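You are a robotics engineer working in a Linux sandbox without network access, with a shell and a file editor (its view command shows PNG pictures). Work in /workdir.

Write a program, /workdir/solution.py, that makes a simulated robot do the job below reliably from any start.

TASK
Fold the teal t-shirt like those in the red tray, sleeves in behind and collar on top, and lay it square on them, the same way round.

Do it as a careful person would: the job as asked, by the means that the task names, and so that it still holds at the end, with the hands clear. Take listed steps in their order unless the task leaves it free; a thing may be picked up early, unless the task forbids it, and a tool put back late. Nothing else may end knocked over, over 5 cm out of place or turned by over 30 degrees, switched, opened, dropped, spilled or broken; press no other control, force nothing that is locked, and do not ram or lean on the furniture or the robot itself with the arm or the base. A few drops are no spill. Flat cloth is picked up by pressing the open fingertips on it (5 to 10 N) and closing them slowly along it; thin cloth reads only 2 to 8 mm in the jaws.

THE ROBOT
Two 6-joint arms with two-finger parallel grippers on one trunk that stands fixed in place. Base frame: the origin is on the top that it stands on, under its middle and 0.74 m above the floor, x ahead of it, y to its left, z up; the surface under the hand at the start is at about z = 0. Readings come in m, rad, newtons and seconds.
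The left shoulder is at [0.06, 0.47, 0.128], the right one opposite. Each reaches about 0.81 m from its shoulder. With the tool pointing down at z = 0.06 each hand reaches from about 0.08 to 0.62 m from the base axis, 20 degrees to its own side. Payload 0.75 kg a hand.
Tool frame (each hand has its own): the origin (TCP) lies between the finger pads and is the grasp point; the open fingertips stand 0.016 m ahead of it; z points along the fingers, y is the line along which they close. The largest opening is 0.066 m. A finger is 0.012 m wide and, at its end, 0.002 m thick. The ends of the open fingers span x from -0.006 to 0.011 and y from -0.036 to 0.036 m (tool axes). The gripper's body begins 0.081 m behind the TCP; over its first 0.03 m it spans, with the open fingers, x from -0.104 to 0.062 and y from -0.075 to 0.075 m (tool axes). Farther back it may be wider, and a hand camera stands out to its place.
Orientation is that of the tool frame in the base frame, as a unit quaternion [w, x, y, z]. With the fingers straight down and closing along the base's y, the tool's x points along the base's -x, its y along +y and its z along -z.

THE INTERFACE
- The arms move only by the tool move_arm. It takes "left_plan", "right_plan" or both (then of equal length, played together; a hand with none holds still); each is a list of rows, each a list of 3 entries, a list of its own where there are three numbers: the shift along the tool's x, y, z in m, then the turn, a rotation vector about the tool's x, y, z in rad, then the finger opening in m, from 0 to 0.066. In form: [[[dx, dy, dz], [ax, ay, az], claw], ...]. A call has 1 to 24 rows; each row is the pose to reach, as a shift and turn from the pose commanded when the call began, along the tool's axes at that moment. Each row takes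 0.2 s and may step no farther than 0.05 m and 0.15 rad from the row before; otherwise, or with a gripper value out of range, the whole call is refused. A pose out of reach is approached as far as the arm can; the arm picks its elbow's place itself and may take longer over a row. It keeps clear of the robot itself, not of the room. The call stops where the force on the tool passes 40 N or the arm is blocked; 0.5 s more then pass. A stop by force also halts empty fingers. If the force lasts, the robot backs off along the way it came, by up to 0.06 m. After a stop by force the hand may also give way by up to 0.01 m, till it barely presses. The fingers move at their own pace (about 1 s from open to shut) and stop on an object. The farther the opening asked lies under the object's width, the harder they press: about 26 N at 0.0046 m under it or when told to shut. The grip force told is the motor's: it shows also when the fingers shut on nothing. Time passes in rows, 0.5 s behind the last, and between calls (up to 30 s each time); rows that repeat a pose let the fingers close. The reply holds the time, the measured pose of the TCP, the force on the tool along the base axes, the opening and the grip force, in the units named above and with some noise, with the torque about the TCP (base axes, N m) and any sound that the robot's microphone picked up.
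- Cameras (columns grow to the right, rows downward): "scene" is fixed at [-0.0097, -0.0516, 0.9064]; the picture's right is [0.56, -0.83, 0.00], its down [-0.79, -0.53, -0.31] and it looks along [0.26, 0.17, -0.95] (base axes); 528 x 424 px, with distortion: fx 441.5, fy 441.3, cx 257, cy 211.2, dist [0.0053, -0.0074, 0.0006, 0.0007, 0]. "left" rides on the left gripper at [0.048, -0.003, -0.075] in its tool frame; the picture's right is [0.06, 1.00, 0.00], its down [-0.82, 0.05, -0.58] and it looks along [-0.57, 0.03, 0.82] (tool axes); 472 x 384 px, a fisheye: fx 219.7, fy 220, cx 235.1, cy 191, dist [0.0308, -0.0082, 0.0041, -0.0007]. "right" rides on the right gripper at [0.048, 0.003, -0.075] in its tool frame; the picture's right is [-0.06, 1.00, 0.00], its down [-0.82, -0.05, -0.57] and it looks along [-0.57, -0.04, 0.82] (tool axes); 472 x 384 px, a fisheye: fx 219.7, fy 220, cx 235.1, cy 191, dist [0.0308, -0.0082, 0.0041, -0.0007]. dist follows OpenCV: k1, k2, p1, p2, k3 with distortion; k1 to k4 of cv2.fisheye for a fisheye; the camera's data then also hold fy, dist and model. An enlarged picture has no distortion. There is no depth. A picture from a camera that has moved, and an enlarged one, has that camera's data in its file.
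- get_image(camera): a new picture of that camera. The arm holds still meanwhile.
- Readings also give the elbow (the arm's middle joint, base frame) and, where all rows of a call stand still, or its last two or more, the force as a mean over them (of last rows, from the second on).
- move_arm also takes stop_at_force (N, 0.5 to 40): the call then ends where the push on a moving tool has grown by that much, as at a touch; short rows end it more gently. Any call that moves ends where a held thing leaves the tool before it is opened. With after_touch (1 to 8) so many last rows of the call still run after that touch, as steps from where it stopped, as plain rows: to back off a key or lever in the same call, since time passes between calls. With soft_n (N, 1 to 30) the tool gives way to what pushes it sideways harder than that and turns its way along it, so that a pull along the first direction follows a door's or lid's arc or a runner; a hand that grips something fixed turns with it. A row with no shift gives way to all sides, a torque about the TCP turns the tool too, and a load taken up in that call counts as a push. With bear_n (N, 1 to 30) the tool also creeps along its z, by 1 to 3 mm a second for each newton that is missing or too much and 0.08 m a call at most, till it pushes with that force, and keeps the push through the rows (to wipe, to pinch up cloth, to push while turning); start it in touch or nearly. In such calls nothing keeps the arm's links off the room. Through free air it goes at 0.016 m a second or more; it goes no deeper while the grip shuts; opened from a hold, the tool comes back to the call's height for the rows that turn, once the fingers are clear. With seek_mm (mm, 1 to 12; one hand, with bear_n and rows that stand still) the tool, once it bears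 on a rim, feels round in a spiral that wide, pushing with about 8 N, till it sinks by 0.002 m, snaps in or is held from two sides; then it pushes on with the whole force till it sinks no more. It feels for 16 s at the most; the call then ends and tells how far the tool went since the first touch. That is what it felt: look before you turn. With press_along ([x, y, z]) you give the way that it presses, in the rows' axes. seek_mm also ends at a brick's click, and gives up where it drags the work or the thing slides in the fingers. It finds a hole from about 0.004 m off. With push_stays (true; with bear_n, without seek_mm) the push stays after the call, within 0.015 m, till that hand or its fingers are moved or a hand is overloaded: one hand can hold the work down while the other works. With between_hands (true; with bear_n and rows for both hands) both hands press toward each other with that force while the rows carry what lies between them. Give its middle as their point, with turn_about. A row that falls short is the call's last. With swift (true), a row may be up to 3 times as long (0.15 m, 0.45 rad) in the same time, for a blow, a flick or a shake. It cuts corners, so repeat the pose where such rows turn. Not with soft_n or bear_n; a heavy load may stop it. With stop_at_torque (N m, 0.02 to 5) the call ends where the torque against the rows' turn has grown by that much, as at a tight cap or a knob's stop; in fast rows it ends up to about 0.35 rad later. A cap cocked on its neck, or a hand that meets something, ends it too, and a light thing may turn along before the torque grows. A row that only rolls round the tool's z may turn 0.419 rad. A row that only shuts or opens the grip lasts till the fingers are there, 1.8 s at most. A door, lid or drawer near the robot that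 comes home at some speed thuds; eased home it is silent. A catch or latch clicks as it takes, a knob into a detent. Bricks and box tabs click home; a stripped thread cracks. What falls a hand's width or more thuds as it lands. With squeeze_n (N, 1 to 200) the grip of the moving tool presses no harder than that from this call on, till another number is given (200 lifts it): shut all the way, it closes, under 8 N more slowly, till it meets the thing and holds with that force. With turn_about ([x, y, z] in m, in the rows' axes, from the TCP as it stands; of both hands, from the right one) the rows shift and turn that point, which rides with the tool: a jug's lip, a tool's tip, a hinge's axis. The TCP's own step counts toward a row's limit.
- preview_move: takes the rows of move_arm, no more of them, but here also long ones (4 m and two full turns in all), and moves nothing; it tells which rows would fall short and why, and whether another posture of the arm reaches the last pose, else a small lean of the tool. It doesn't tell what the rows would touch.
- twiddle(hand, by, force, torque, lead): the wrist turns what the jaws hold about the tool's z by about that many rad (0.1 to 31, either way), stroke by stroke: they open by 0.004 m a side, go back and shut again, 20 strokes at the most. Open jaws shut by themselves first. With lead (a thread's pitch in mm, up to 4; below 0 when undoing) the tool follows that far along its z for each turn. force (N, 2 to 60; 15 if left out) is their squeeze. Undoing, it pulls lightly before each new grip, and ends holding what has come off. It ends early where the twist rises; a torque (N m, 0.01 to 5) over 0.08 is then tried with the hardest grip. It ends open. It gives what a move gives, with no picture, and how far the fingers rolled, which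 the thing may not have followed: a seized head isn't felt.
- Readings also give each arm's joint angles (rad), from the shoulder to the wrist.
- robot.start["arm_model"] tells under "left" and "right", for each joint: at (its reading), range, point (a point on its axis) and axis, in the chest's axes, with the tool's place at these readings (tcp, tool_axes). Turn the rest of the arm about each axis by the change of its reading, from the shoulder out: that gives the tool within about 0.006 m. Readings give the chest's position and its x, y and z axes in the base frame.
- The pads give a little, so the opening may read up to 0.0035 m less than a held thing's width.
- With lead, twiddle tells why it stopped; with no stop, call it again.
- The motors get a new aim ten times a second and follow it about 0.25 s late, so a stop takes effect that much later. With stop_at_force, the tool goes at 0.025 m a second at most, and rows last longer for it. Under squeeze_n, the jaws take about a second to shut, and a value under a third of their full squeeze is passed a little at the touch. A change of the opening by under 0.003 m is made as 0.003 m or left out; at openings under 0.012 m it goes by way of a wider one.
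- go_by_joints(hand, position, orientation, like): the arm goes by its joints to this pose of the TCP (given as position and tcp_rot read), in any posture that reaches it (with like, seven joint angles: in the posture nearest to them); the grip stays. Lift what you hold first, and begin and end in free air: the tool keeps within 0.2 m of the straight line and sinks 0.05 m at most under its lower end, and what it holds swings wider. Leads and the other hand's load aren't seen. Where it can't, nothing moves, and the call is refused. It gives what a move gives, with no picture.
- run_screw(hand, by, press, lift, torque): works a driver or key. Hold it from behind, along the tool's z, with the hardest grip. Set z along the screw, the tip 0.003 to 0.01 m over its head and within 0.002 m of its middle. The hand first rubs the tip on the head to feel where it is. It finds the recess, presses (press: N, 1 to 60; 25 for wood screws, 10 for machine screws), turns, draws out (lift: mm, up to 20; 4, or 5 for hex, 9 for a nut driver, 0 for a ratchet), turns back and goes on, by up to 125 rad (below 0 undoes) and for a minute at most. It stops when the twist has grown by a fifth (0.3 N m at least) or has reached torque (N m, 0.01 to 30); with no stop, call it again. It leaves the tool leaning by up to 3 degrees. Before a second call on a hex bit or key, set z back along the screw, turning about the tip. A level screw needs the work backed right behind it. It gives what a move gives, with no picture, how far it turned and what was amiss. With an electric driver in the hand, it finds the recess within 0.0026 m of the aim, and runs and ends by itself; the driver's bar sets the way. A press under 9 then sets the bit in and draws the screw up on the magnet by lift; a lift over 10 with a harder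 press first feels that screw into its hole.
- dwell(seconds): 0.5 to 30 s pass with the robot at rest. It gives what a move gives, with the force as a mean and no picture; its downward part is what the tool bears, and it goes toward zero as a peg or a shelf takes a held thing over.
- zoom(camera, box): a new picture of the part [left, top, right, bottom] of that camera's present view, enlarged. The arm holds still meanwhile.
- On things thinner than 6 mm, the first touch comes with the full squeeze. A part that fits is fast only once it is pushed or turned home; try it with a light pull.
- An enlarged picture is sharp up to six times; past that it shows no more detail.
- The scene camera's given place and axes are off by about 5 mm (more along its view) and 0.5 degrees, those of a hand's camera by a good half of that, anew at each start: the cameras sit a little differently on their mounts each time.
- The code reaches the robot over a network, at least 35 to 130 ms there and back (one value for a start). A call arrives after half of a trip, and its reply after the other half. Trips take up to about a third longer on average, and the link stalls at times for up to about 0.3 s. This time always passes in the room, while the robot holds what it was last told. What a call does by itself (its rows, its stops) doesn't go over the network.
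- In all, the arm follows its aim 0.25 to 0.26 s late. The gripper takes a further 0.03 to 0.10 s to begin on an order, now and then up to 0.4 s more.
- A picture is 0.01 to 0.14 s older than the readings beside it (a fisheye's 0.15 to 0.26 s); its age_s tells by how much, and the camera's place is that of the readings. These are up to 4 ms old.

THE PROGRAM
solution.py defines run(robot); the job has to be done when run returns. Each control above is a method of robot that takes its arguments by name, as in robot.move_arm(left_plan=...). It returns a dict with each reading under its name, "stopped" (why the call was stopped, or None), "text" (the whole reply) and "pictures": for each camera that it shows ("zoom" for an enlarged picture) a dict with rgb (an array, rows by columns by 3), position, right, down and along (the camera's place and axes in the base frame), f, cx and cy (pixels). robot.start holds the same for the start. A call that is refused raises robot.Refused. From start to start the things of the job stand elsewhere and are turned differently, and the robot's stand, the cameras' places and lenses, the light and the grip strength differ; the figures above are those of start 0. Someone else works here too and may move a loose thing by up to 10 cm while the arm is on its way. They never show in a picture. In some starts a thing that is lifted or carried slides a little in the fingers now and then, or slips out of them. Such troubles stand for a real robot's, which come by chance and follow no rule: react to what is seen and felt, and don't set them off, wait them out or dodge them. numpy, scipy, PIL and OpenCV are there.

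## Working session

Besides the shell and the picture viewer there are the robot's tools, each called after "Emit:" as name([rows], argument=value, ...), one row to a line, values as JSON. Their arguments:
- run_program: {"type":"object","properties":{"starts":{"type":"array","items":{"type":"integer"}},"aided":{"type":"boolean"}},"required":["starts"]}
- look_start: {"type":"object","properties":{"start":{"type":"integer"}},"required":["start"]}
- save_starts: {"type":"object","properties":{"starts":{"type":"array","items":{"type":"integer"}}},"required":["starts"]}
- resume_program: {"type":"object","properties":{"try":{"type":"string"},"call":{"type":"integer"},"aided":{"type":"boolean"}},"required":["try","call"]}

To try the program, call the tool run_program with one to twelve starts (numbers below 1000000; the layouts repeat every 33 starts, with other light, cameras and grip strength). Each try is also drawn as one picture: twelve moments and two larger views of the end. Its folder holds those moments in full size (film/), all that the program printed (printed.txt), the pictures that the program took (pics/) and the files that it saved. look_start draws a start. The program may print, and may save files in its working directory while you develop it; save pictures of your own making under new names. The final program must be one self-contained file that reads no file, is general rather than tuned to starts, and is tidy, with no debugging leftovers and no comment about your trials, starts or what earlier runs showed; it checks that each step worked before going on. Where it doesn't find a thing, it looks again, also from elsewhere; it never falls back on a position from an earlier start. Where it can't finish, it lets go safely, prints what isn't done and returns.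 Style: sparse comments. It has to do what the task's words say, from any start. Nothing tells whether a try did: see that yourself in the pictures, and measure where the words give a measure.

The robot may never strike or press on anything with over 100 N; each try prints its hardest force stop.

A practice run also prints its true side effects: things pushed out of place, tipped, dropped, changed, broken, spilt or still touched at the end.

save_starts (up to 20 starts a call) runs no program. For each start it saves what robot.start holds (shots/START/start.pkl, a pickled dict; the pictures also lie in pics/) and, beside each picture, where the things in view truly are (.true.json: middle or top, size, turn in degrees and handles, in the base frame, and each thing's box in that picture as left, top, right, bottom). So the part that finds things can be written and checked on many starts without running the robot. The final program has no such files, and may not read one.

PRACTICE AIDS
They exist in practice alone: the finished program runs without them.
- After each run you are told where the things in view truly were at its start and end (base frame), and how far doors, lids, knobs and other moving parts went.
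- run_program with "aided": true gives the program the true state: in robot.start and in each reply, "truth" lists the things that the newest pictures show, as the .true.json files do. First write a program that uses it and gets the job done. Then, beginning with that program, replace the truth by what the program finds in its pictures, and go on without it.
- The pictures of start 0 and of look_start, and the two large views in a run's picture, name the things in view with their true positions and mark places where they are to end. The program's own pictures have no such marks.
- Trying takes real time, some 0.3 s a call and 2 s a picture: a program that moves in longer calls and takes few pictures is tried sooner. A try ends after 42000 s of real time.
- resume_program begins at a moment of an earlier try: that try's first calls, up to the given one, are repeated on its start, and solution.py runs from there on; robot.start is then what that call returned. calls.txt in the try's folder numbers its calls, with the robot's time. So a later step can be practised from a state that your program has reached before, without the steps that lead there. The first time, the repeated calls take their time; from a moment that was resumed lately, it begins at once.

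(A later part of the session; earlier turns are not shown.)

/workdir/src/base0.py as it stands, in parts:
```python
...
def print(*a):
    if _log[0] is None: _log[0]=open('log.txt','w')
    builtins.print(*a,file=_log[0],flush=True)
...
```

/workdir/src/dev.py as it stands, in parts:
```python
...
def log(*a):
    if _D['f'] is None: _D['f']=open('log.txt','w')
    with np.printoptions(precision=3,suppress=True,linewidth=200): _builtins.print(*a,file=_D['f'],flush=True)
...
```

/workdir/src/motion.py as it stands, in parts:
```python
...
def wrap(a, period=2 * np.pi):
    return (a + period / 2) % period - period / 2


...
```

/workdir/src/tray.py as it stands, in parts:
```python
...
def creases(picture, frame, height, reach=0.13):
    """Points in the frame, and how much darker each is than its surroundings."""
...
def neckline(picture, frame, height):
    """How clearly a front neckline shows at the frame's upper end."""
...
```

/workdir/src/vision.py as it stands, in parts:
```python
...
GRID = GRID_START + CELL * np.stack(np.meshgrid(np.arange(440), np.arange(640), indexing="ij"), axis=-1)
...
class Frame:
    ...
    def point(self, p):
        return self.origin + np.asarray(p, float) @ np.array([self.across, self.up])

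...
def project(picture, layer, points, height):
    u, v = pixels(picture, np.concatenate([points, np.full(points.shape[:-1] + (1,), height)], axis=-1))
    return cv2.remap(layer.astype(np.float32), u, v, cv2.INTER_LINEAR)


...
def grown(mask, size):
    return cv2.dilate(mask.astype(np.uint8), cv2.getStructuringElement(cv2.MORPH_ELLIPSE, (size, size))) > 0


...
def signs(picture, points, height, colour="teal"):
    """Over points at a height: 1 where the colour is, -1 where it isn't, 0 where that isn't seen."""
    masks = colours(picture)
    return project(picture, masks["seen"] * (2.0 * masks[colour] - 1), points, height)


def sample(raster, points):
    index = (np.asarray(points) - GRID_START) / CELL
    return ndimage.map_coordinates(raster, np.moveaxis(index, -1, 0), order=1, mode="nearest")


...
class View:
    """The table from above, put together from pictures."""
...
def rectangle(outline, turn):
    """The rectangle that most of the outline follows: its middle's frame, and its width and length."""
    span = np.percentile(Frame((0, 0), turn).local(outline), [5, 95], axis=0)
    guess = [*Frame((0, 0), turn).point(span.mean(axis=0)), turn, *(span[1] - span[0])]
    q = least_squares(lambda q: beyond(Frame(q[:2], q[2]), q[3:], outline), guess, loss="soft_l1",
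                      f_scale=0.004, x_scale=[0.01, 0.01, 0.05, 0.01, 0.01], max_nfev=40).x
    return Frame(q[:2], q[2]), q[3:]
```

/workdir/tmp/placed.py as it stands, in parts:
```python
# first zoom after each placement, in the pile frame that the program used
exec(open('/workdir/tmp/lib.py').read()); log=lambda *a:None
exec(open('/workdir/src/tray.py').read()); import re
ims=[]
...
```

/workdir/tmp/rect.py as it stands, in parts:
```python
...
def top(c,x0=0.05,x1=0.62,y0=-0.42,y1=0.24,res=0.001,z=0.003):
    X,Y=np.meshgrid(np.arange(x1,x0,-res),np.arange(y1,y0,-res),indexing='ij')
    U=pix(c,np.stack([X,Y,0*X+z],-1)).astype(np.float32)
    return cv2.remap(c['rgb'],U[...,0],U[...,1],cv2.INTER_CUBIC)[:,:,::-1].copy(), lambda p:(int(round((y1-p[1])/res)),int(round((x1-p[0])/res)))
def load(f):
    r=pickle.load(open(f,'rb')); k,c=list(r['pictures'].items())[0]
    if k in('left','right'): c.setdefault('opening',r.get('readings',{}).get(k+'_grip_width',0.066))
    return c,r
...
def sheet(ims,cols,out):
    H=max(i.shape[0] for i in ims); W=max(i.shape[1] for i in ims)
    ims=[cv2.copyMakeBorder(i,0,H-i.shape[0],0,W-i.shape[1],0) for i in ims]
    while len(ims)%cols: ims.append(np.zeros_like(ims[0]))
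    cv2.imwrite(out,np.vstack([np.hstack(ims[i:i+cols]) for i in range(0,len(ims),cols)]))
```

```bash
cd /workdir; f=$(ls shots/*/pics/*scene*.true.json | head -1); python3 -c "
import json,sys
for t in json.load(open('$f')): print(t)
" | cut -c1-700; cat runs/026_start477/printed.txt | tail; cat tmp/fake.py | head -70
```

```text
time_s
things
# kinematic stand-in: checks code paths and row limits only
import sys,pickle,json,numpy as np,os,cv2,time
from scipy.spatial.transform import Rotation as Rot
class Refused(Exception): pass
PAT=np.array([[0,0],[0.158,0],[0.159,0.255],[0.204,0.252],[0.245,0.336],[0.128,0.397],[0.06,0.424],[0.05,0.436],[0.025,0.427],[0,0.425]]); PAT=np.r_[PAT,PAT[::-1]*[-1,1]]
_g=np.stack(np.meshgrid(np.arange(-.25,.25,.0015),np.arange(0,.44,.0015)),-1).reshape(-1,2)
MAT=_g[[cv2.pointPolygonTest(PAT.astype(np.float32),tuple(map(float,p)),False)>=0 for p in _g]]
def rays(c):
    h,w=c['rgb'].shape[:2]; u,v=np.meshgrid(np.arange(w),np.arange(h)); x=(u-c['cx'])/c['f']; y=(v-c['cy'])/c['f']
    if c.get('model')=='fisheye':
        r=np.hypot(x,y)+1e-9; t=r/(1+0.025*r*r); return np.stack([np.sin(t)*x/r,np.sin(t)*y/r,np.cos(t)],-1)
    return np.stack([x,y,1+0*x],-1)
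class Fake:
    Refused=Refused
    def __init__(s,n):
        s.start=pickle.load(open(f'/workdir/shots/{n}/start.pkl','rb')); T=s.start['truth']=json.load(open(f'/workdir/shots/{n}/pics/000_scene.true.json'))['things']; s.r=dict(s.start)
        if len(T)<4: T+=[dict(T[1],name='red tray')]
        s.pile=[t for t in T if 'yellow' in t['name']][0]; a,b=np.array(T[0]['own_corners'])[2:,:2]; d=(b-a)/np.linalg.norm(b-a); n_=np.array([-d[1],d[0]])
        m=_g-[0,.22]; m=m[abs(m[:,0])/.125+abs(m[:,1])/.11<1]; s.P=(a+b)/2+m[:,:1]*d+m[:,1:]*n_; s.z=0.004; s.held={}; s.top=0; s.cam={}; s.sun=None; s.flipped=a[1]<b[1]
        for h in('left','right'):
            c=s.start['pictures'][h]; R=s.R(h); s.cam[h]=(R.inv().apply(c['position']-s.r[h+'_position']),R.inv().apply([c['right'],c['down'],c['along']]))
        s.short=[]
    def R(s,h): q=s.r[h+'_tcp_rot']; return Rot.from_quat(list(q[1:])+[q[0]])
    def tip(s,h): return np.array(s.r[h+'_position'])+s.R(h).apply([0,0,.016])
    def move_arm(s,left_plan=None,right_plan=None,**kw):
        r=dict(s.r); k=3 if kw.get('swift') else 1; let={}
        for h,pl in (('left',left_plan),('right',right_plan)):
            if pl is None: continue
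            assert 1<=len(pl)<=24
            R=s.R(h); p0=np.zeros(3); R0=Rot.identity(); P0=np.array(r[h+'_position'])
            for d,a,g in pl:
                assert np.linalg.norm(np.array(d)-p0)<=0.05*k,(d,p0); assert (R0.inv()*Rot.from_rotvec(a)).magnitude()<=0.15*k; assert 0<=g<=0.066
                p0=np.array(d); R0=Rot.from_rotvec(a); p=P0+R.apply(p0)
                w=p-0.2*(R*R0).apply([0,0,1])-[0.06,0.47*(1 if h=='left' else -1),0.128]
                if not 0.14<np.linalg.norm(w)<0.595: s.short.append((h,np.round(p,2).tolist()))
                X=(R*R0).apply([0,1,0]); off=(np.arctan2(X[1],X[0])-np.pi/2-np.arctan2(w[1],w[0])+np.pi)%(2*np.pi)-np.pi; s.roll=max(getattr(s,'roll',(0,)),(round(abs(off),2),h,np.round(p,2).tolist(),round(r['time_s'])))
                F=(R*R0).apply([0,0,1]); fl=np.hypot(w[0],w[1]); fa=np.linalg.norm(w); ri=np.arctan2(w[2],fl)+np.arccos(min(1,(.306**2+fa**2-.09)/(2*.306*fa))); el=.306*np.r_[w[:2]/fl*np.cos(ri),np.sin(ri)]; be=np.arccos(min(1,(w-el)@F/np.linalg.norm(w-el)))
                if be<getattr(s,'bend',(9,))[0]: s.bend=(round(be,2),h,np.round(p,2).tolist(),round(r['time_s']))
                if h in s.held: s.top=max(s.top,p[2])
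            r[h+'_position']=list(p); q=(R*R0).as_quat(); r[h+'_tcp_rot']=[q[3],*q[:3]]; r[h+'_grip_width']=max(g,0.004); r[h+'_grip_force']=15*(g==0); n=len(pl)
            s.r=r
            if g==0 and h not in s.held: s.held[h]=(s.tip(h)[:2],s.R(h)); s.top=0
            if g>0.01 and h in s.held: let[h]=s.held.pop(h)
        if let: s.lay(let)
        r['time_s']+=n*0.2+0.6+(2 if 'squeeze_n' in kw else 0); s.r=r; return r
    def lay(s,let):
        a=np.mean([p for p,_ in let.values()],0); b=np.mean([s.tip(h)[:2] for h in let],0); h0=list(let)[0]
        t=np.radians(s.pile['yaw']); A=np.array([[np.cos(t),np.sin(t)],[-np.sin(t),np.cos(t)]]); c=np.array(s.pile['centre'][:2])
        if len(let)==1 and abs((abs((a-c)@A.T)-[.1225,.145]).max())<.012:
            w=(s.R(h0)*let[h0][1].inv()).as_rotvec()[2]; M=np.array([[np.cos(w),np.sin(w)],[-np.sin(w),np.cos(w)]])
            if s.z>.05: s.P=b+(s.P-a)@M
            for t in s.start['truth'][1:]: t['centre']=[*map(float,b+(np.array(t['centre'][:2])-a)@M),0]; t['yaw']+=np.degrees(w)
        elif len(let)==1:
            d=(b-a)/np.linalg.norm(b-a); t=(s.P-(a+b)/2)@d; w=(s.P-a)@[d[1],-d[0]]; s.P=s.P-2*(np.minimum(t,0)*((abs(w)<.13)|(a[0]>.3)))[:,None]*d
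        elif len(let)==2 and s.tip(h0)[2]>0.055:
            m=_g[(abs(_g[:,0])<.095)&(_g[:,1]<.23)]-[0.004,.11]; s.P=c+m@A; s.z=0.06
        elif len(let)==2 and s.top>0.28:
            v=s.tip('left')[:2]-s.tip('right')[:2]; v/=np.linalg.norm(v); u=np.array([v[1],-v[0]]); m=MAT.copy(); sun=None
            if s.top<0.45:
                m[:,1]=-abs(m[:,1]-.3)+.01; m[:,0]*=(.8 if abs(u[1])>.8 else 1); sun=None; s.flipped=s.flipped and abs(u[1])<.8
            elif abs(u[1])>.8: u=-u*np.sign(u[1]*c[1]); s.flipped=False; m=m[m[:,1]<.25]
            else: u=u*np.sign(.33-b[0]); m[:,1]-=0.008; sun=np.array([0,.29]) if s.flipped else None
            s.P=b+m[:,:1]*v+m[:,1:]*u; s.sun=None if sun is None else b+sun[1]*u
        elif np.linalg.norm(b-a)>0.02:
            d=(b-a)/np.linalg.norm(b-a)
            if d[0]<-.8: s.P=s.P-.12*d; a=a-.12*d
            t=(s.P-(a+b)/2)@d; s.P=s.P-2*np.minimum(t,0)[:,None]*d
    def render(s,c):
        D=rays(c)@np.array([c['right'],c['down'],c['along']]); im=np.zeros(D.shape,np.uint8); im[:]=(190,150,110)
        hit=lambda z:(c['position']+D*((z-c['position'][2])/np.minimum(D[...,2],-1e-3))[...,None])[...,:2]
```

```bash
cd /workdir; grep -v TEXT runs/026_start475/log.txt | grep -n -E 'LOOK|MISSED|aim|got|SETB' | head -40 | cut -c1-150; grep -v TEXT runs/026_start469/log.txt | grep -E 'LOOK|MISSED|steer|SETB' | cut -c1-170
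```

```text
29:LOOK s 0.0283 1 hem 0.0 ['heaped'] {}
33:  aim [0.299 0.05 ] [-0.004 -0.016] 0.97 0.8
35:  aim [ 0.361 -0.137] [-0.002 -0.004] 0.97 0.87
38:  got [-0.003 -0.001] [0.004 0.   ]
54:LOOK s 0.0955 1 hem 0.86626196 ['heaped', 'spread'] {}
59:  aim [0.211 0.09 ] [-0.006 -0.016] 0.97 0.73
61:  aim [ 0.187 -0.2  ] [-0.002  0.002] 0.96 0.78
68:MISSED the fingers shut on nothing
75:LOOK s 0.0973 1 hem 0.8981266 ['heaped', 'spread'] {}
80:  aim [0.206 0.077] [-0.006 -0.016] 0.97 0.76
82:  aim [ 0.179 -0.198] [-0.002  0.002] 0.97 0.76
89:MISSED the fingers shut on nothing
96:LOOK s 0.0965 1 hem 0.8521316 ['heaped', 'spread'] {}
101:  aim [0.209 0.072] [-0.004 -0.014] 0.97 0.73
103:  aim [ 0.178 -0.2  ] [-0.004  0.004] 0.97 0.79
110:MISSED the fingers shut on nothing
117:LOOK s 0.0954 1 hem 0.8292807 ['heaped', 'spread'] {}
123:  aim [0.456 0.118] [ 0.    -0.014] 0.93 0.72
126:  got [-0.007 -0.005]
134:LOOK s 0.043 1 hem 0.5978041 ['heaped', 'spread', 'heaped'] {}
138:  aim [ 0.516 -0.039] [ 0.022 -0.032] 0.95 0.66
140:  aim [ 0.184 -0.041] [-0.002  0.004] 0.94 0.86
143:  got [-0.003 -0.008] [0.    0.002]
154:LOOK s 0.0947 1 hem 0.4608651 ['heaped', 'spread', 'heaped', 'spread'] {}
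158:  aim [0.208 0.007] [-0.008 -0.014] 0.97 0.83
160:  aim [ 0.487 -0.283] [ 0.004 -0.01 ] 0.94 0.8
163:  got [ 0.    -0.001] [-0.     0.003]
173:LOOK s 0.0952 1 hem 0.8501696 ['spread', 'heaped', 'spread', 'spread'] {}
178:  aim [0.203 0.098] [-0.006 -0.016] 0.97 0.77
180:  aim [ 0.193 -0.182] [0.    0.004] 0.95 0.76
183:  got [-0.001 -0.002] [-0.     0.003]
192:LOOK s 0.1394 1 hem 0.9729923 ['heaped', 'spread', 'spread', 'laid'] {}
197:  aim [0.415 0.092] [-0.002 -0.016] 0.96 0.78
199:  aim [ 0.407 -0.268] [-0.026  0.002] 0.95 0.68
203:  got [0.005 0.003] [ 0.002 -0.002]
212:LOOK s 0.0801 1 hem 0.8243372 ['spread', 'spread', 'laid', 'sideways'] {}
217:  aim [0.487 0.01 ] [ 0.006 -0.004] 0.85 0.72
219:  aim [0.184 0.04 ] [-0.002  0.002] 0.96 0.85
223:  got [-0.001 -0.002] [-0.001  0.001]
234:LOOK s 0.0755 1 hem 0.84213185 ['spread', 'laid', 'sideways', 'spread'] {}
LOOK s 0.0284 1 hem 0.0 ['heaped'] {}
LOOK s 0.0942 2 hem 0.9547467 ['heaped', 'spread'] {}
LOOK s 0.1392 2 hem 0.9314307 ['heaped', 'spread', 'laid'] {}
LOOK s 0.0736 1 hem 0.8952722 ['heaped', 'spread', 'laid', 'sideways'] {}
LOOK s 0.0876 2 hem 0.96201825 ['spread', 'laid', 'sideways', 'spread'] {}
LOOK s 0.1373 2 hem 0.9688809 ['laid', 'sideways', 'spread', 'laid'] {}
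LOOK f 0.1017 2 {}
LOOK f 0.0787 1 {}
LOOK folded 0.0439 1 bundle [0.242 0.092] 2.2 [0.201 0.217] 0.013 -0.018 0.0053 {}
LOOK bundle 0.0439 1 {}
  steer -0.085 [-0.006 -0.001] -2.8 share 0.13
  steer -0.104 [-0.01 -0.  ] -4.7 share 0.12
LOOK pile 0.0413 2 INSPECT [-0.018  0.006] -3.0 [0.206 0.173] off 0.038 out 0.045 {}
SETBACK the shirt does not lie square on the pile 390.7 None
LOOK s 0.0344 1 hem 0.48556495 ['heaped'] {}
LOOK s 0.078 2 hem 0.7921842 ['heaped', 'spread'] {}
LOOK s 0.0691 1 hem 0.6325001 ['heaped', 'spread', 'laid'] {}
LOOK s 0.1064 2 hem 0.8171662 ['heaped', 'spread', 'laid', 'spread'] {}
LOOK s 0.1294 2 hem 0.93719643 ['spread', 'laid', 'spread', 'laid'] {}
LOOK s 0.1369 2 hem 0.9341009 ['laid', 'spread', 'laid', 'laid'] {}
LOOK f 0.1028 2 {}
LOOK f 0.0799 1 {}
LOOK folded 0.0433 1 bundle [0.223 0.095] -1.3 [0.197 0.221] 0.008 -0.021 0.0045 {}
LOOK bundle 0.0433 1 {}
  steer -0.085 [-0.  0.] 0.0 share 0.0
  steer -0.104 [0. 0.] 0.0 share 0.0
LOOK pile 0.0435 2 INSPECT [-0.01  -0.018] 3.1 [0.198 0.221] off 0.026 out 0.008 {}
LOOK pile 0.0423 3 INSPECT [0.    0.029] 0.9 [0.197 0.212] off 0.038 out 0.012 {}
```

```bash
cd /workdir; cat tmp/lib.py; cat tmp/pk.py; grep -v TEXT runs/026_start469/log.txt | grep -E -A3 -B2 'steer|LOOK pile|LOOK bundle' | grep -E 'pic|steer|LOOK' | cut -c1-120; grep -v TEXT runs/026_start475/log.txt | sed -n 54,70p | cut -c1-200
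```

```text
import sys,glob,pickle,json,time
sys.path.insert(0,'/workdir/tmp')
import rect
from rect import sheet,load
for _f in ('motion','vision'): exec(open(f'/workdir/src/{_f}.py').read())
def show(view,x0=0.03,x1=0.65,y0=-0.45,y1=0.3,res=0.002,name=''):
    im,to=rect.top(view.pictures[0],x0,x1,y0,y1,res,view.height)
    for p in view.pictures[1:]:
        im2,_=rect.top(p,x0,x1,y0,y1,res,view.height); m=im.sum(2)==0; im[m]=im2[m]
    for p in view.outline: cv2.circle(im,to(p),0,(255,255,255),-1)
    for p in view.cut: cv2.circle(im,to(p),1,(0,0,255),-1)
    cv2.putText(im,name,(3,13),0,0.45,(255,255,255),1)
    return im,to
import sys,glob; sys.path.insert(0,'/workdir/tmp')
from rect import *
# pk.py cols scale run:a-b,c ...
ims=[]
for a in sys.argv[3:]:
    run,sel=a.split(':'); 
    for s in sel.split(','):
        if s[0].isdigit():
            lo,hi=(s.split('-')*2)[:2]; fs=[f for i in range(int(lo),int(hi)+1) for f in glob.glob(f'/workdir/runs/{run}/r{i:03d}_*.pkl')]
        else: fs=sorted(glob.glob(f'/workdir/runs/{run}/r*_{s}.pkl'))
        for f in fs:
            c,r=load(f); im=cv2.resize(c['rgb'][:,:,::-1],None,fx=float(sys.argv[2])*472/c['rgb'].shape[1],fy=float(sys.argv[2])*472/c['rgb'].shape[1],interpolation=cv2.INTER_AREA); cv2.putText(im,f.split('runs/')[1][:-4],(3,13),0,0.45,(255,255,255),1); ims.append(im)
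sheet(ims,int(sys.argv[1]),'/workdir/tmp/v.png')
  pic65 call234 scene
LOOK bundle 0.0439 1 {}
  pic66 call235 Vbundle
  pic67 call236 left
  pic69 call242 scene
  steer -0.085 [-0.006 -0.001] -2.8 share 0.13
  pic70 call244 scene
  steer -0.104 [-0.01 -0.  ] -4.7 share 0.12
  pic74 call259 right
LOOK pile 0.0413 2 INSPECT [-0.018  0.006] -3.0 [0.206 0.173] off 0.038 out 0.045 {}
  pic75 call260 Vpile
  pic142 call485 scene
LOOK bundle 0.0433 1 {}
  pic143 call486 Vbundle
  pic144 call487 left
  pic146 call494 scene
  steer -0.085 [-0.  0.] 0.0 share 0.0
  pic147 call496 scene
  steer -0.104 [0. 0.] 0.0 share 0.0
  pic151 call511 right
LOOK pile 0.0435 2 INSPECT [-0.01  -0.018] 3.1 [0.198 0.221] off 0.026 out 0.008 {}
  pic152 call512 Vpile
  pic173 call585 right
LOOK pile 0.0423 3 INSPECT [0.    0.029] 0.9 [0.197 0.212] off 0.038 out 0.012 {}
  pic174 call586 Vpile
LOOK s 0.0955 1 hem 0.86626196 ['heaped', 'spread'] {}
  pic12 call45 Vs
flat 0.14095938 sun 0.0 [ 0.193 -0.054] -0.08581852851185541
  mv45 t=59.5 w=1117 n=10  | l [0.214, 0.091, 0.044] e[-1, 1, -2] r1 F[0, 0, 3] g31.5/0 | r [0.191, -0.202, 0.046] e[0, -2, 1] r0 F[1, 0, 2] g32.2/0
  pic13 call46 left
  aim [0.211 0.09 ] [-0.006 -0.016] 0.97 0.73
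  pic14 call47 right
  aim [ 0.187 -0.2  ] [-0.002  0.002] 0.96 0.78
  mv48 t=61.0 w=1140 n=3  | l [0.209, 0.078, 0.02] e[2, 0, 9] r1 F[-2, 8, 21] g30.6/0 | r [0.189, -0.2, 0.019] e[2, 1, 6] r1 F[-1, -3, 20] g31.5/0
  mv49 t=66.6 w=1313 n=1  | l [0.207, 0.072, 0.02] e[0, -6, 8] r1 F[-1, -1, 16] g0.0/2 | r [0.189, -0.196, 0.018] e[2, 5, 5] r1 F[0, 0, 17] g3.0/17
  mv50 t=67.4 w=1339 n=1  | l [0.203, 0.083, 0.021] e[-4, 6, -15] r2 F[0, 0, -3] g0.0/0
  mv51 t=68.7 w=1377 n=1  | l [0.204, 0.083, 0.022] e[-3, 5, -14] r2 F[0, -1, -2] g39.8/0
  mv52 t=69.7 w=1407 n=2  | l [0.21, 0.07, 0.02] e[-2, -2, 9] r1 F[-2, 8, 20] g39.1/0
  mv53 t=72.5 w=1488 n=1  | l [0.21, 0.064, 0.019] e[-3, -7, 8] r2 F[-2, 0, 16] g0.0/8
MISSED the fingers shut on nothing
  mv54 t=74.8 w=1558 n=1  | l [0.21, 0.064, 0.02] e[-2, -8, 9] r2 F[0, 2, 4] g39.8/0 | r [0.19, -0.199, 0.018] e[3, 3, 5] r1 F[0, -4, 21] g39.3/0
  mv55 t=75.9 w=1587 n=2  | l [0.209, 0.078, 0.035] e[-4, 6, -16] r2 F[1, 0, -2] g40.0/0 | r [0.186, -0.207, 0.043] e[-1, -5, -10] r2 F[1, 0, -3] g40.0/0
```

```bash
cd /workdir; rm -f tmp/v.png; python3 tmp/pk.py 4 0.85 026_start469:66,69,70,74,75,143,146,147,151,152,173,174
```

```text
(no output)
```

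View /workdir/tmp/v.png

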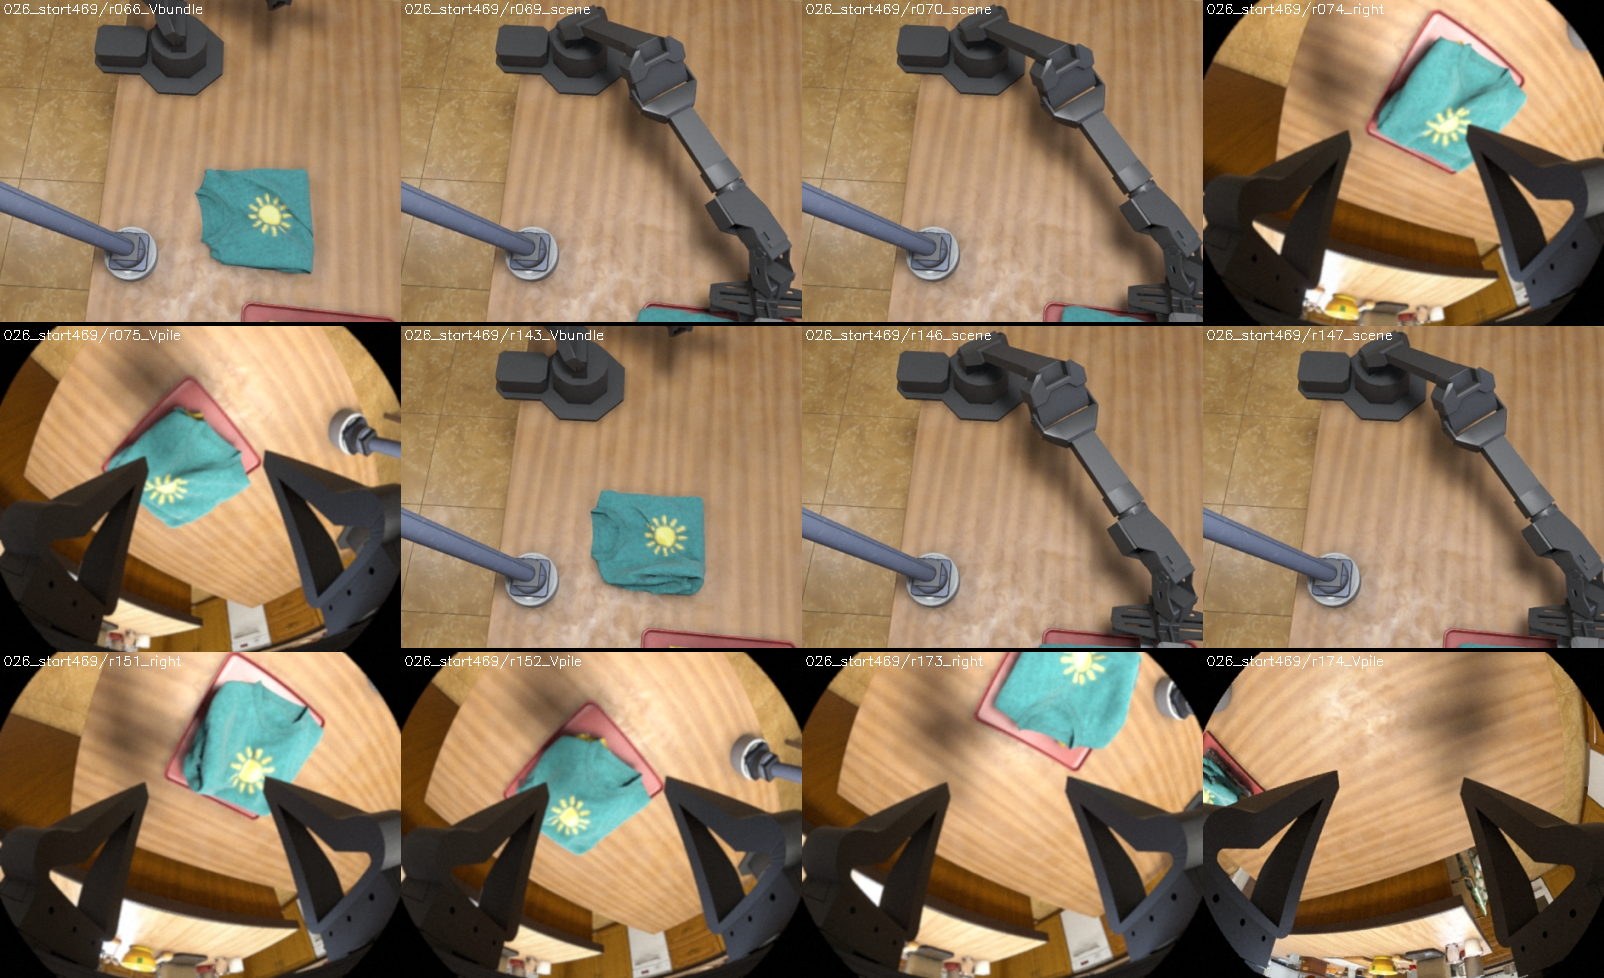

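```bash
cd /workdir; rm -f tmp/v.png; cat tmp/folded.py; python3 tmp/folded.py '026_*' | cut -c1-150; ls runs/026_start469/film | head -20
```

```text
import sys,re; sys.path.insert(0,'/workdir/tmp')
from rect import *
num=lambda s:[float(x) for x in re.findall(r'-?\d+\.\d*(?:e-?\d+)?',s)]
ims=[]
for pat in sys.argv[1:]:
  for d in sorted(glob.glob('/workdir/runs/'+pat)):
    L=[l for l in open(d+'/log.txt') if 'TEXT' not in l]
    for i,l in enumerate(L):
        if l.startswith('LOOK folded') and 'bundle' in l:
            D=[j for j in range(i) if L[j].startswith('drag')][-1]; p=num(L[D]); A=[num(x) for x in L[:D] if x.startswith('  aim')][-2:]
            n=int(re.search(r'pic(\d+)',L[i+1])[1]); f=num(l.split('bundle')[1])
            im=draw(glob.glob(f'{d}/r{n:03d}_*.pkl')[0],grid=False,res=0.00125,x0=f[0]-.16,x1=f[0]+.16,y0=f[1]-.14,y1=f[1]+.14)
            g=re.findall(r'g([\d.]+)/',L[D+1])
            cv2.putText(im,'gap %.0f/%.0f g%s %s L%.0f W%.0f'%(1000*p[2],1000*(A[0][1]-A[1][1]),*g,1000*f[4],1000*f[3]),(2,im.shape[0]-5),0,0.38,(0,0,0),1); ims.append(im)
sheet(ims,6,'/workdir/tmp/v.png')
00_0s.png
01_69s.png
02_157s.png
03_281s.png
04_391s.png
05_459s.png
06_599s.png
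07_693s.png
08_732s.png
09_754s.png
10_830s.png
11_848s.png
```

View /workdir/tmp/v.png

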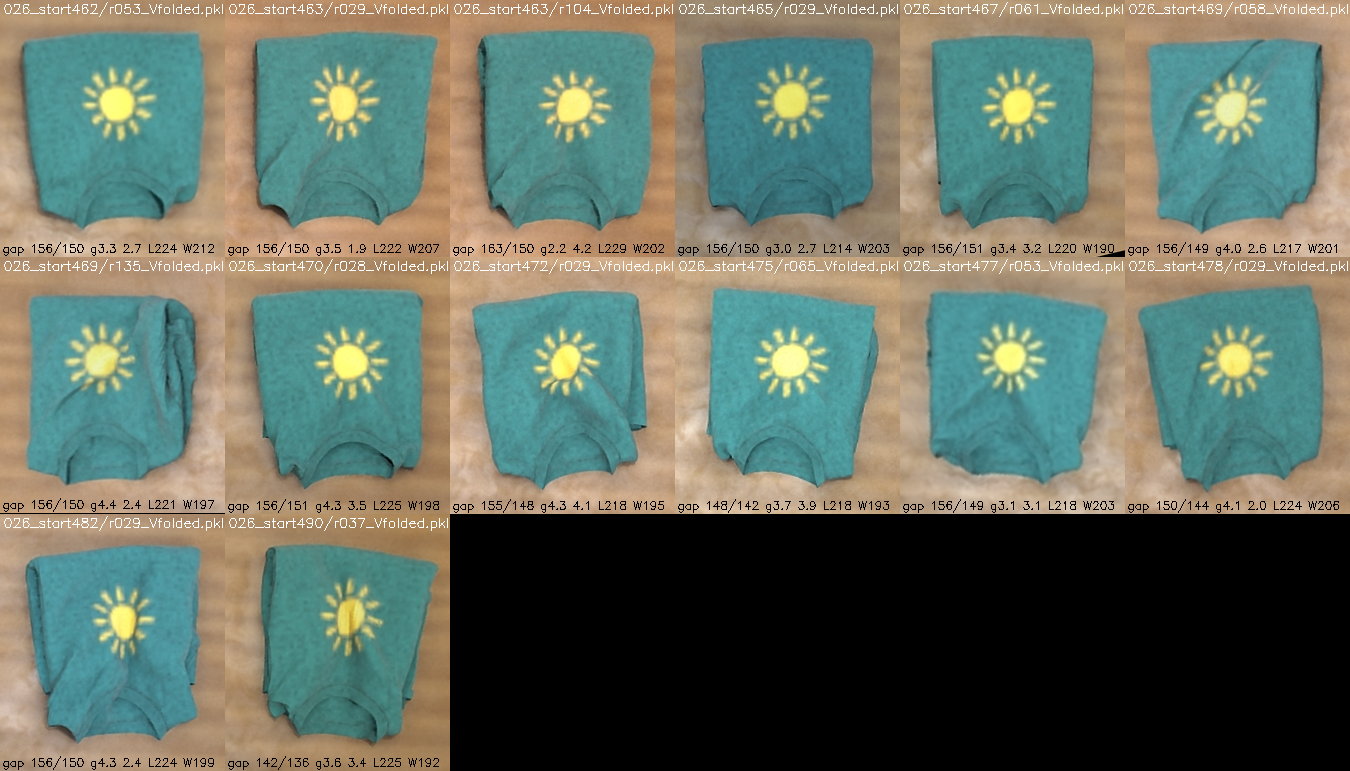

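```bash
cd /workdir; grep -v TEXT runs/026_start469/log.txt | awk '/SETBACK/{f=1} f' | grep -E 'pic.*(V|scene)|LOOK|drag|pull' | sed -n 14,46p | cut -c1-130; sed -n 1,60p tmp/rect.py
```

```text
  pic106 call360 Vs
  pic109 call374 scene
LOOK s 0.1064 2 hem 0.8171662 ['heaped', 'spread', 'laid', 'spread'] {}
  pic111 call377 Vs
  pic114 call389 scene
LOOK s 0.1294 2 hem 0.93719643 ['spread', 'laid', 'spread', 'laid'] {}
  pic116 call392 Vs
  pic119 call404 scene
LOOK s 0.1369 2 hem 0.9341009 ['laid', 'spread', 'laid', 'laid'] {}
  pic121 call407 Vs
  pull 1 [0.154 0.06 ] [0.038 0.06 ] [0.045 0.058] True
  pull -1 [0.157 0.06 ] [-0.035  0.06 ] [-0.041  0.062] True
  pic124 call427 scene
LOOK f 0.1028 2 {}
  pic126 call430 Vf
  pull 1 [0.173 0.3  ] [0.019 0.31 ] [0.024 0.307] True
  pull -1 [0.184 0.274] [-0.008  0.284] [-0.013  0.282] True
  pic129 call450 scene
LOOK f 0.0799 1 {}
  pic130 call451 Vf
  pic133 call457 scene
drag tops [0.419 0.415] gap 0.156 panel [0.016 0.103] -0.05123716740341866
  pic134 call464 scene
LOOK folded 0.0433 1 bundle [0.223 0.095] -1.3 [0.197 0.221] 0.008 -0.021 0.0045 {}
  pic135 call465 Vfolded
  pic136 call465 scene
  pic140 call480 scene
  pic142 call485 scene
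LOOK bundle 0.0433 1 {}
  pic143 call486 Vbundle
  pic146 call494 scene
  pic147 call496 scene
  pic148 call503 scene
import sys; sys.path.insert(0,'/workdir/src')
from base0 import *
from builtins import print
import glob
def pix(c,P):
    d=np.asarray(P,float)-c['position']; x,y,z=d@c['right'],d@c['down'],d@c['along']
    k=c.get('dist')
    if c.get('model')=='fisheye':
        r=np.hypot(x,y)+1e-12; t=np.arctan2(r,z); s=t*(1+k[0]*t**2+k[1]*t**4+k[2]*t**6+k[3]*t**8)/r; u,v=x*s,y*s
    else:
        u,v=x/z,y/z
        if k is not None:
            r2=u*u+v*v; s=1+k[0]*r2+k[1]*r2*r2; u,v=u*s+2*k[2]*u*v+k[3]*(r2+2*u*u),v*s+k[2]*(r2+2*v*v)+2*k[3]*u*v
    return np.stack([c['cx']+c['f']*u,c['cy']+c.get('fy',c['f'])*v],-1)
def top(c,x0=0.05,x1=0.62,y0=-0.42,y1=0.24,res=0.001,z=0.003):
    X,Y=np.meshgrid(np.arange(x1,x0,-res),np.arange(y1,y0,-res),indexing='ij')
    U=pix(c,np.stack([X,Y,0*X+z],-1)).astype(np.float32)
    return cv2.remap(c['rgb'],U[...,0],U[...,1],cv2.INTER_CUBIC)[:,:,::-1].copy(), lambda p:(int(round((y1-p[1])/res)),int(round((x1-p[0])/res)))
def load(f):
    r=pickle.load(open(f,'rb')); k,c=list(r['pictures'].items())[0]
    if k in('left','right'): c.setdefault('opening',r.get('readings',{}).get(k+'_grip_width',0.066))
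    return c,r
def draw(f,grid=True,**k):
    c,r=load(f); im,to=top(c,**k)
    if grid:
        for x in np.arange(0.,0.7,0.05):
            for y in np.arange(-0.6,0.6,0.05): cv2.circle(im,to((x,y)),1,(255,255,255) if round(x*20)%2 or round(y*20)%2 else (0,0,0),-1)
    for T in r.get('truth') or []:
        if 'teal' in T['name']:
            for p in T['own_corners']+[T['neck']]: cv2.circle(im,to(p),2,(0,0,255),-1)
    cv2.putText(im,f.split('runs/')[-1],(3,13),0,0.45,(255,255,255),1)
    return im
def sheet(ims,cols,out):
    H=max(i.shape[0] for i in ims); W=max(i.shape[1] for i in ims)
    ims=[cv2.copyMakeBorder(i,0,H-i.shape[0],0,W-i.shape[1],0) for i in ims]
    while len(ims)%cols: ims.append(np.zeros_like(ims[0]))
    cv2.imwrite(out,np.vstack([np.hstack(ims[i:i+cols]) for i in range(0,len(ims),cols)]))
```

```bash
cd /workdir; rm -f tmp/v.png; python3 tmp/pk.py 3 1.12 026_start469:121,126,130,133,135,53-54,56,58
```

```text
(no output)
```

View /workdir/tmp/v.png

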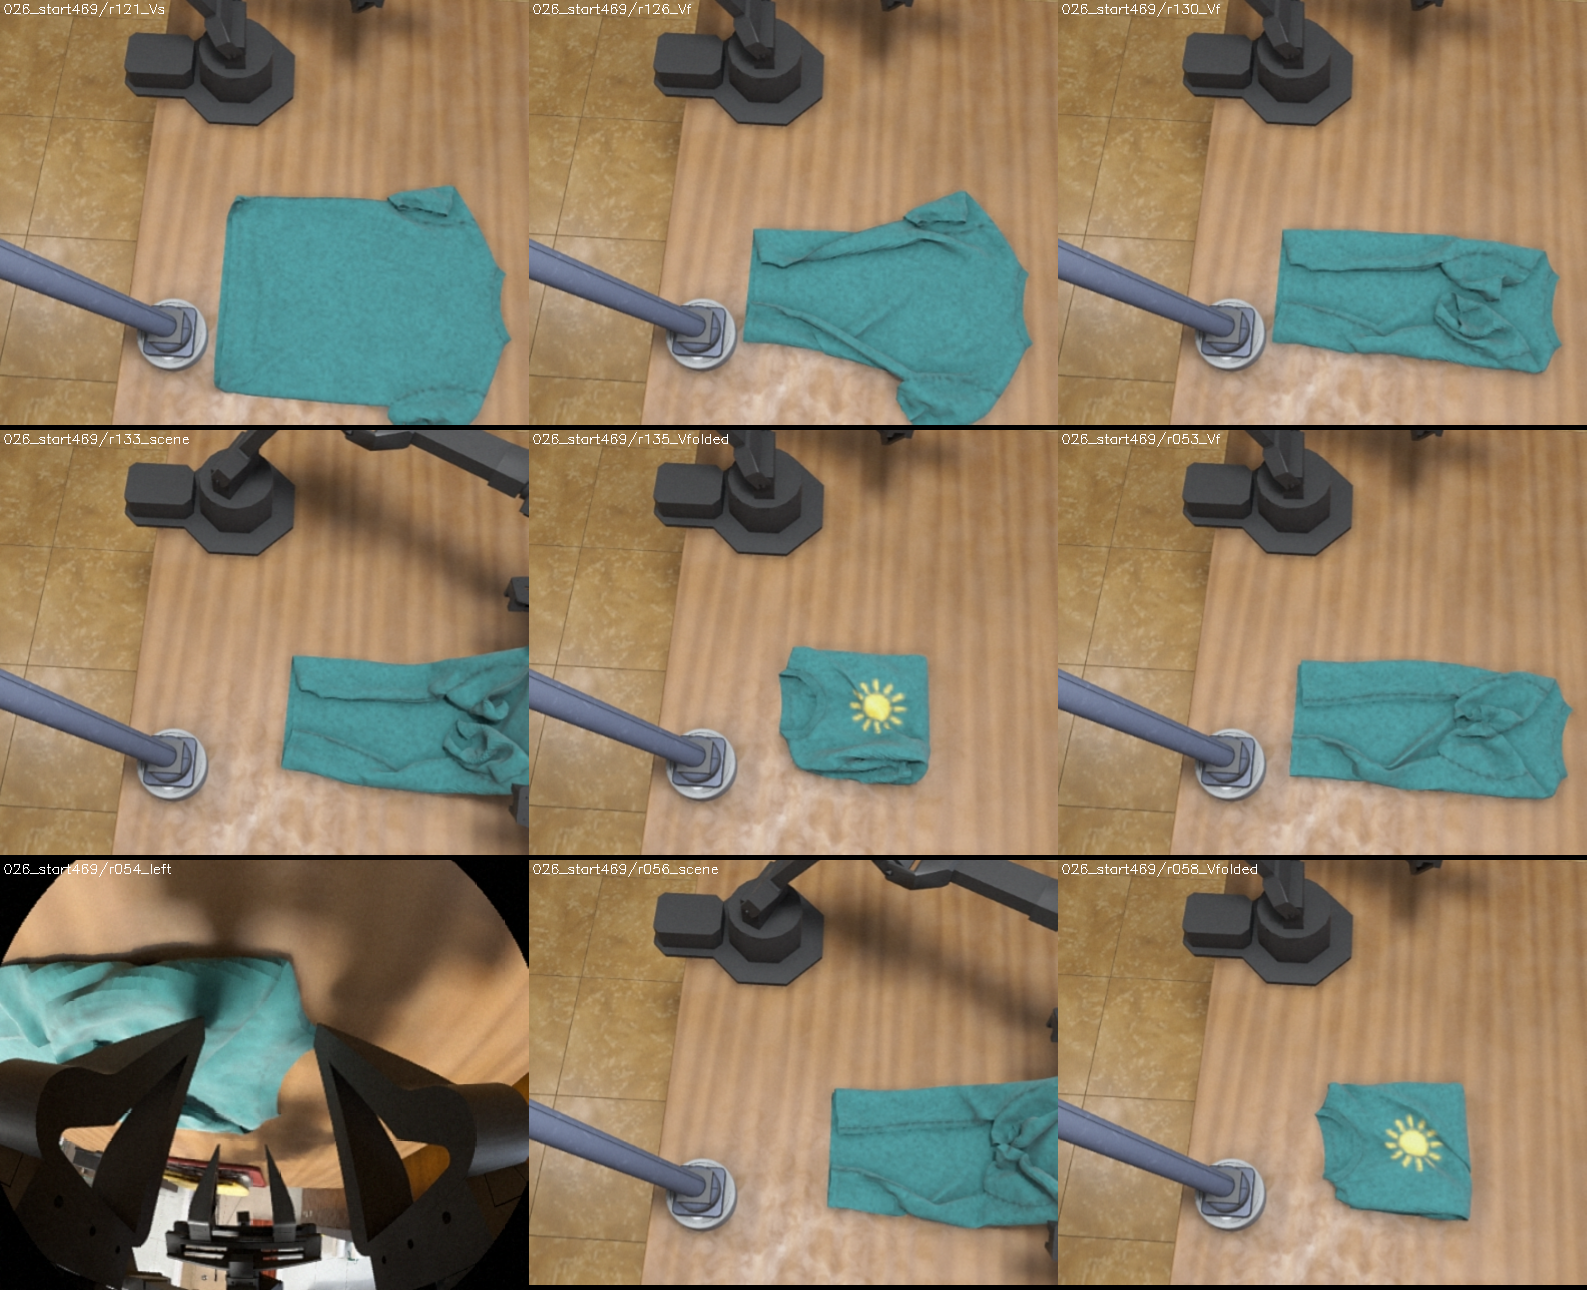

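```bash
cd /workdir; cat > tmp/t_smooth.py <<'EOF'
exec(open('/workdir/tmp/lib.py').read()); log=lambda *a:None
exec(open('/workdir/src/tray.py').read()); import re
def rumples(view, bundle, size, inset=0.012):
    picture = view.pictures[0]
    points, dark = creases(picture, bundle, view.height)
    places = bundle.point(points)
    motif = grown(signs(picture, places, view.height, "yellow") > -0.9, 9)
    collar = np.linalg.norm(points - [0, -size[1] / 2], axis=-1) < 0.08
    panel = (sample(view.depth, places) > inset) & ~motif & ~collar
    return dark, panel
res=[]
for pat in sys.argv[1:]:
  for f in sorted(glob.glob('/workdir/runs/'+pat+'/r*_Vfolded.pkl')):
    c,r=load(f); c=dict(c); c.pop('masks',None); v=View(c,0.012)
    if v.area<0.02: continue
    b,size=rectangle(v.outline,0); dark,panel=rumples(v,b,size)
    im=rect.top(c,b.origin[0]-.14,b.origin[0]+.14,b.origin[1]-.125,b.origin[1]+.125,0.0015,0.012)[0]
    a=[np.sum(dark[panel]>t)*4 for t in (.08,.15,.25)]
    cv2.putText(im,f.split('runs/')[1][:3]+f.split('start')[1][:3]+' %d %d %d'%tuple(a),(2,12),0,0.4,(255,255,255),1)
    res.append((a[1],im))
res.sort(key=lambda x:-x[0]); print(len(res),[r[0] for r in res]); sheet([r[1] for r in res[:45]],9,'/workdir/tmp/v.png')
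EOF
rm -f tmp/v.png; python3 tmp/t_smooth.py '018_*' '019_*' '02*'
```

```text
44 [np.int64(1184), np.int64(1020), np.int64(916), np.int64(896), np.int64(832), np.int64(756), np.int64(716), np.int64(700), np.int64(660), np.int64(572), np.int64(556), np.int64(404), np.int64(388), np.int64(368), np.int64(360), np.int64(340), np.int64(340), np.int64(324), np.int64(316), np.int64(296), np.int64(252), np.int64(216), np.int64(164), np.int64(160), np.int64(148), np.int64(108), np.int64(108), np.int64(104), np.int64(100), np.int64(100), np.int64(68), np.int64(56), np.int64(12), np.int64(8), np.int64(4), np.int64(0), np.int64(0), np.int64(0), np.int64(0), np.int64(0), np.int64(0), np.int64(0), np.int64(0), np.int64(0)]
```

View /workdir/tmp/v.png

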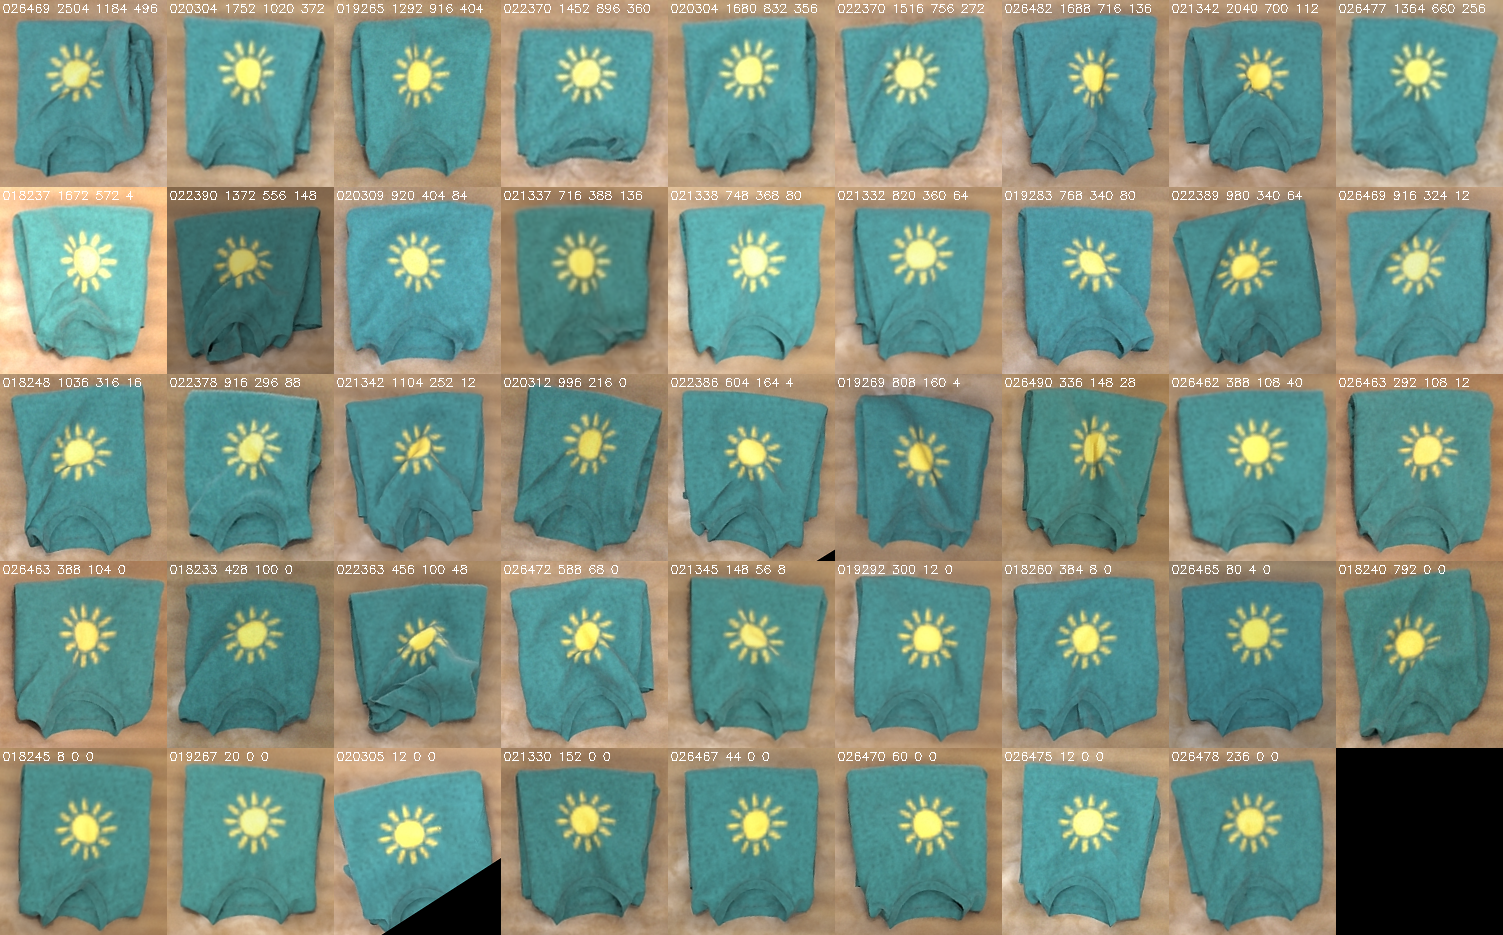

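```bash
cd /workdir; cat > tmp/t_smooth.py <<'EOF'
exec(open('/workdir/tmp/lib.py').read()); log=lambda *a:None
exec(open('/workdir/src/tray.py').read()); import re
def rumples(view, frame, size):
    picture = view.pictures[0]
    light = project(picture, np.log(picture["rgb"].sum(axis=-1) + 12.0), GRID, view.height)
    slope = ndimage.gaussian_gradient_magnitude(light, 1.0)
    motif = grown(signs(picture, GRID, view.height, "yellow") > -0.9, 9) & (view.depth>0.02)
    collar = np.linalg.norm(GRID - frame.point((0, size[1] / 2)), axis=-1) < 0.075
    panel = (view.depth > 0.016) & ~motif & ~collar
    return slope, panel
res=[]
kind=sys.argv[1]
for pat in sys.argv[2:]:
  for f in sorted(glob.glob('/workdir/runs/'+pat+'/r*_'+kind+'.pkl')):
    c,r=load(f); c=dict(c); c.pop('masks',None); h=0.012 if kind=='Vfolded' else .062; v=View(c,h)
    if v.area<0.02 or 'opening' in c: continue
    b,size=rectangle(v.outline,np.pi); slope,panel=rumples(v,b,size)
    if abs(wrap(b.turn-np.pi))>.3: continue
    im=rect.top(c,b.origin[0]-.14,b.origin[0]+.14,b.origin[1]-.125,b.origin[1]+.125,0.0015,h)[0]
    a=[int(np.sum(slope[panel]>t)*4) for t in (.025,.04,.06)]
    cv2.putText(im,f.split('runs/')[1][:3]+f.split('start')[1][:3]+' %d %d %d'%tuple(a),(2,12),0,0.4,(255,255,255),1)
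    cv2.putText(im,'n%.3f'%neckline(c,b,h),(2,180),0,0.4,(0,0,0),1)
    res.append((a[1],im))
res.sort(key=lambda x:-x[0]); print(len(res),[r[0] for r in res]); sheet([r[1] for r in res[:45]],9,'/workdir/tmp/v.png')
EOF
rm -f tmp/v.png; python3 tmp/t_smooth.py Vfolded '018_*' '019_*' '02*'
```

```text
44 [3724, 3544, 3488, 3108, 3048, 2792, 2544, 2472, 2364, 2052, 2048, 1960, 1900, 1608, 1600, 1584, 1440, 1432, 1412, 1236, 1232, 1144, 1132, 972, 844, 836, 772, 720, 576, 552, 508, 460, 448, 440, 344, 336, 224, 220, 156, 156, 124, 88, 80, 44]
```

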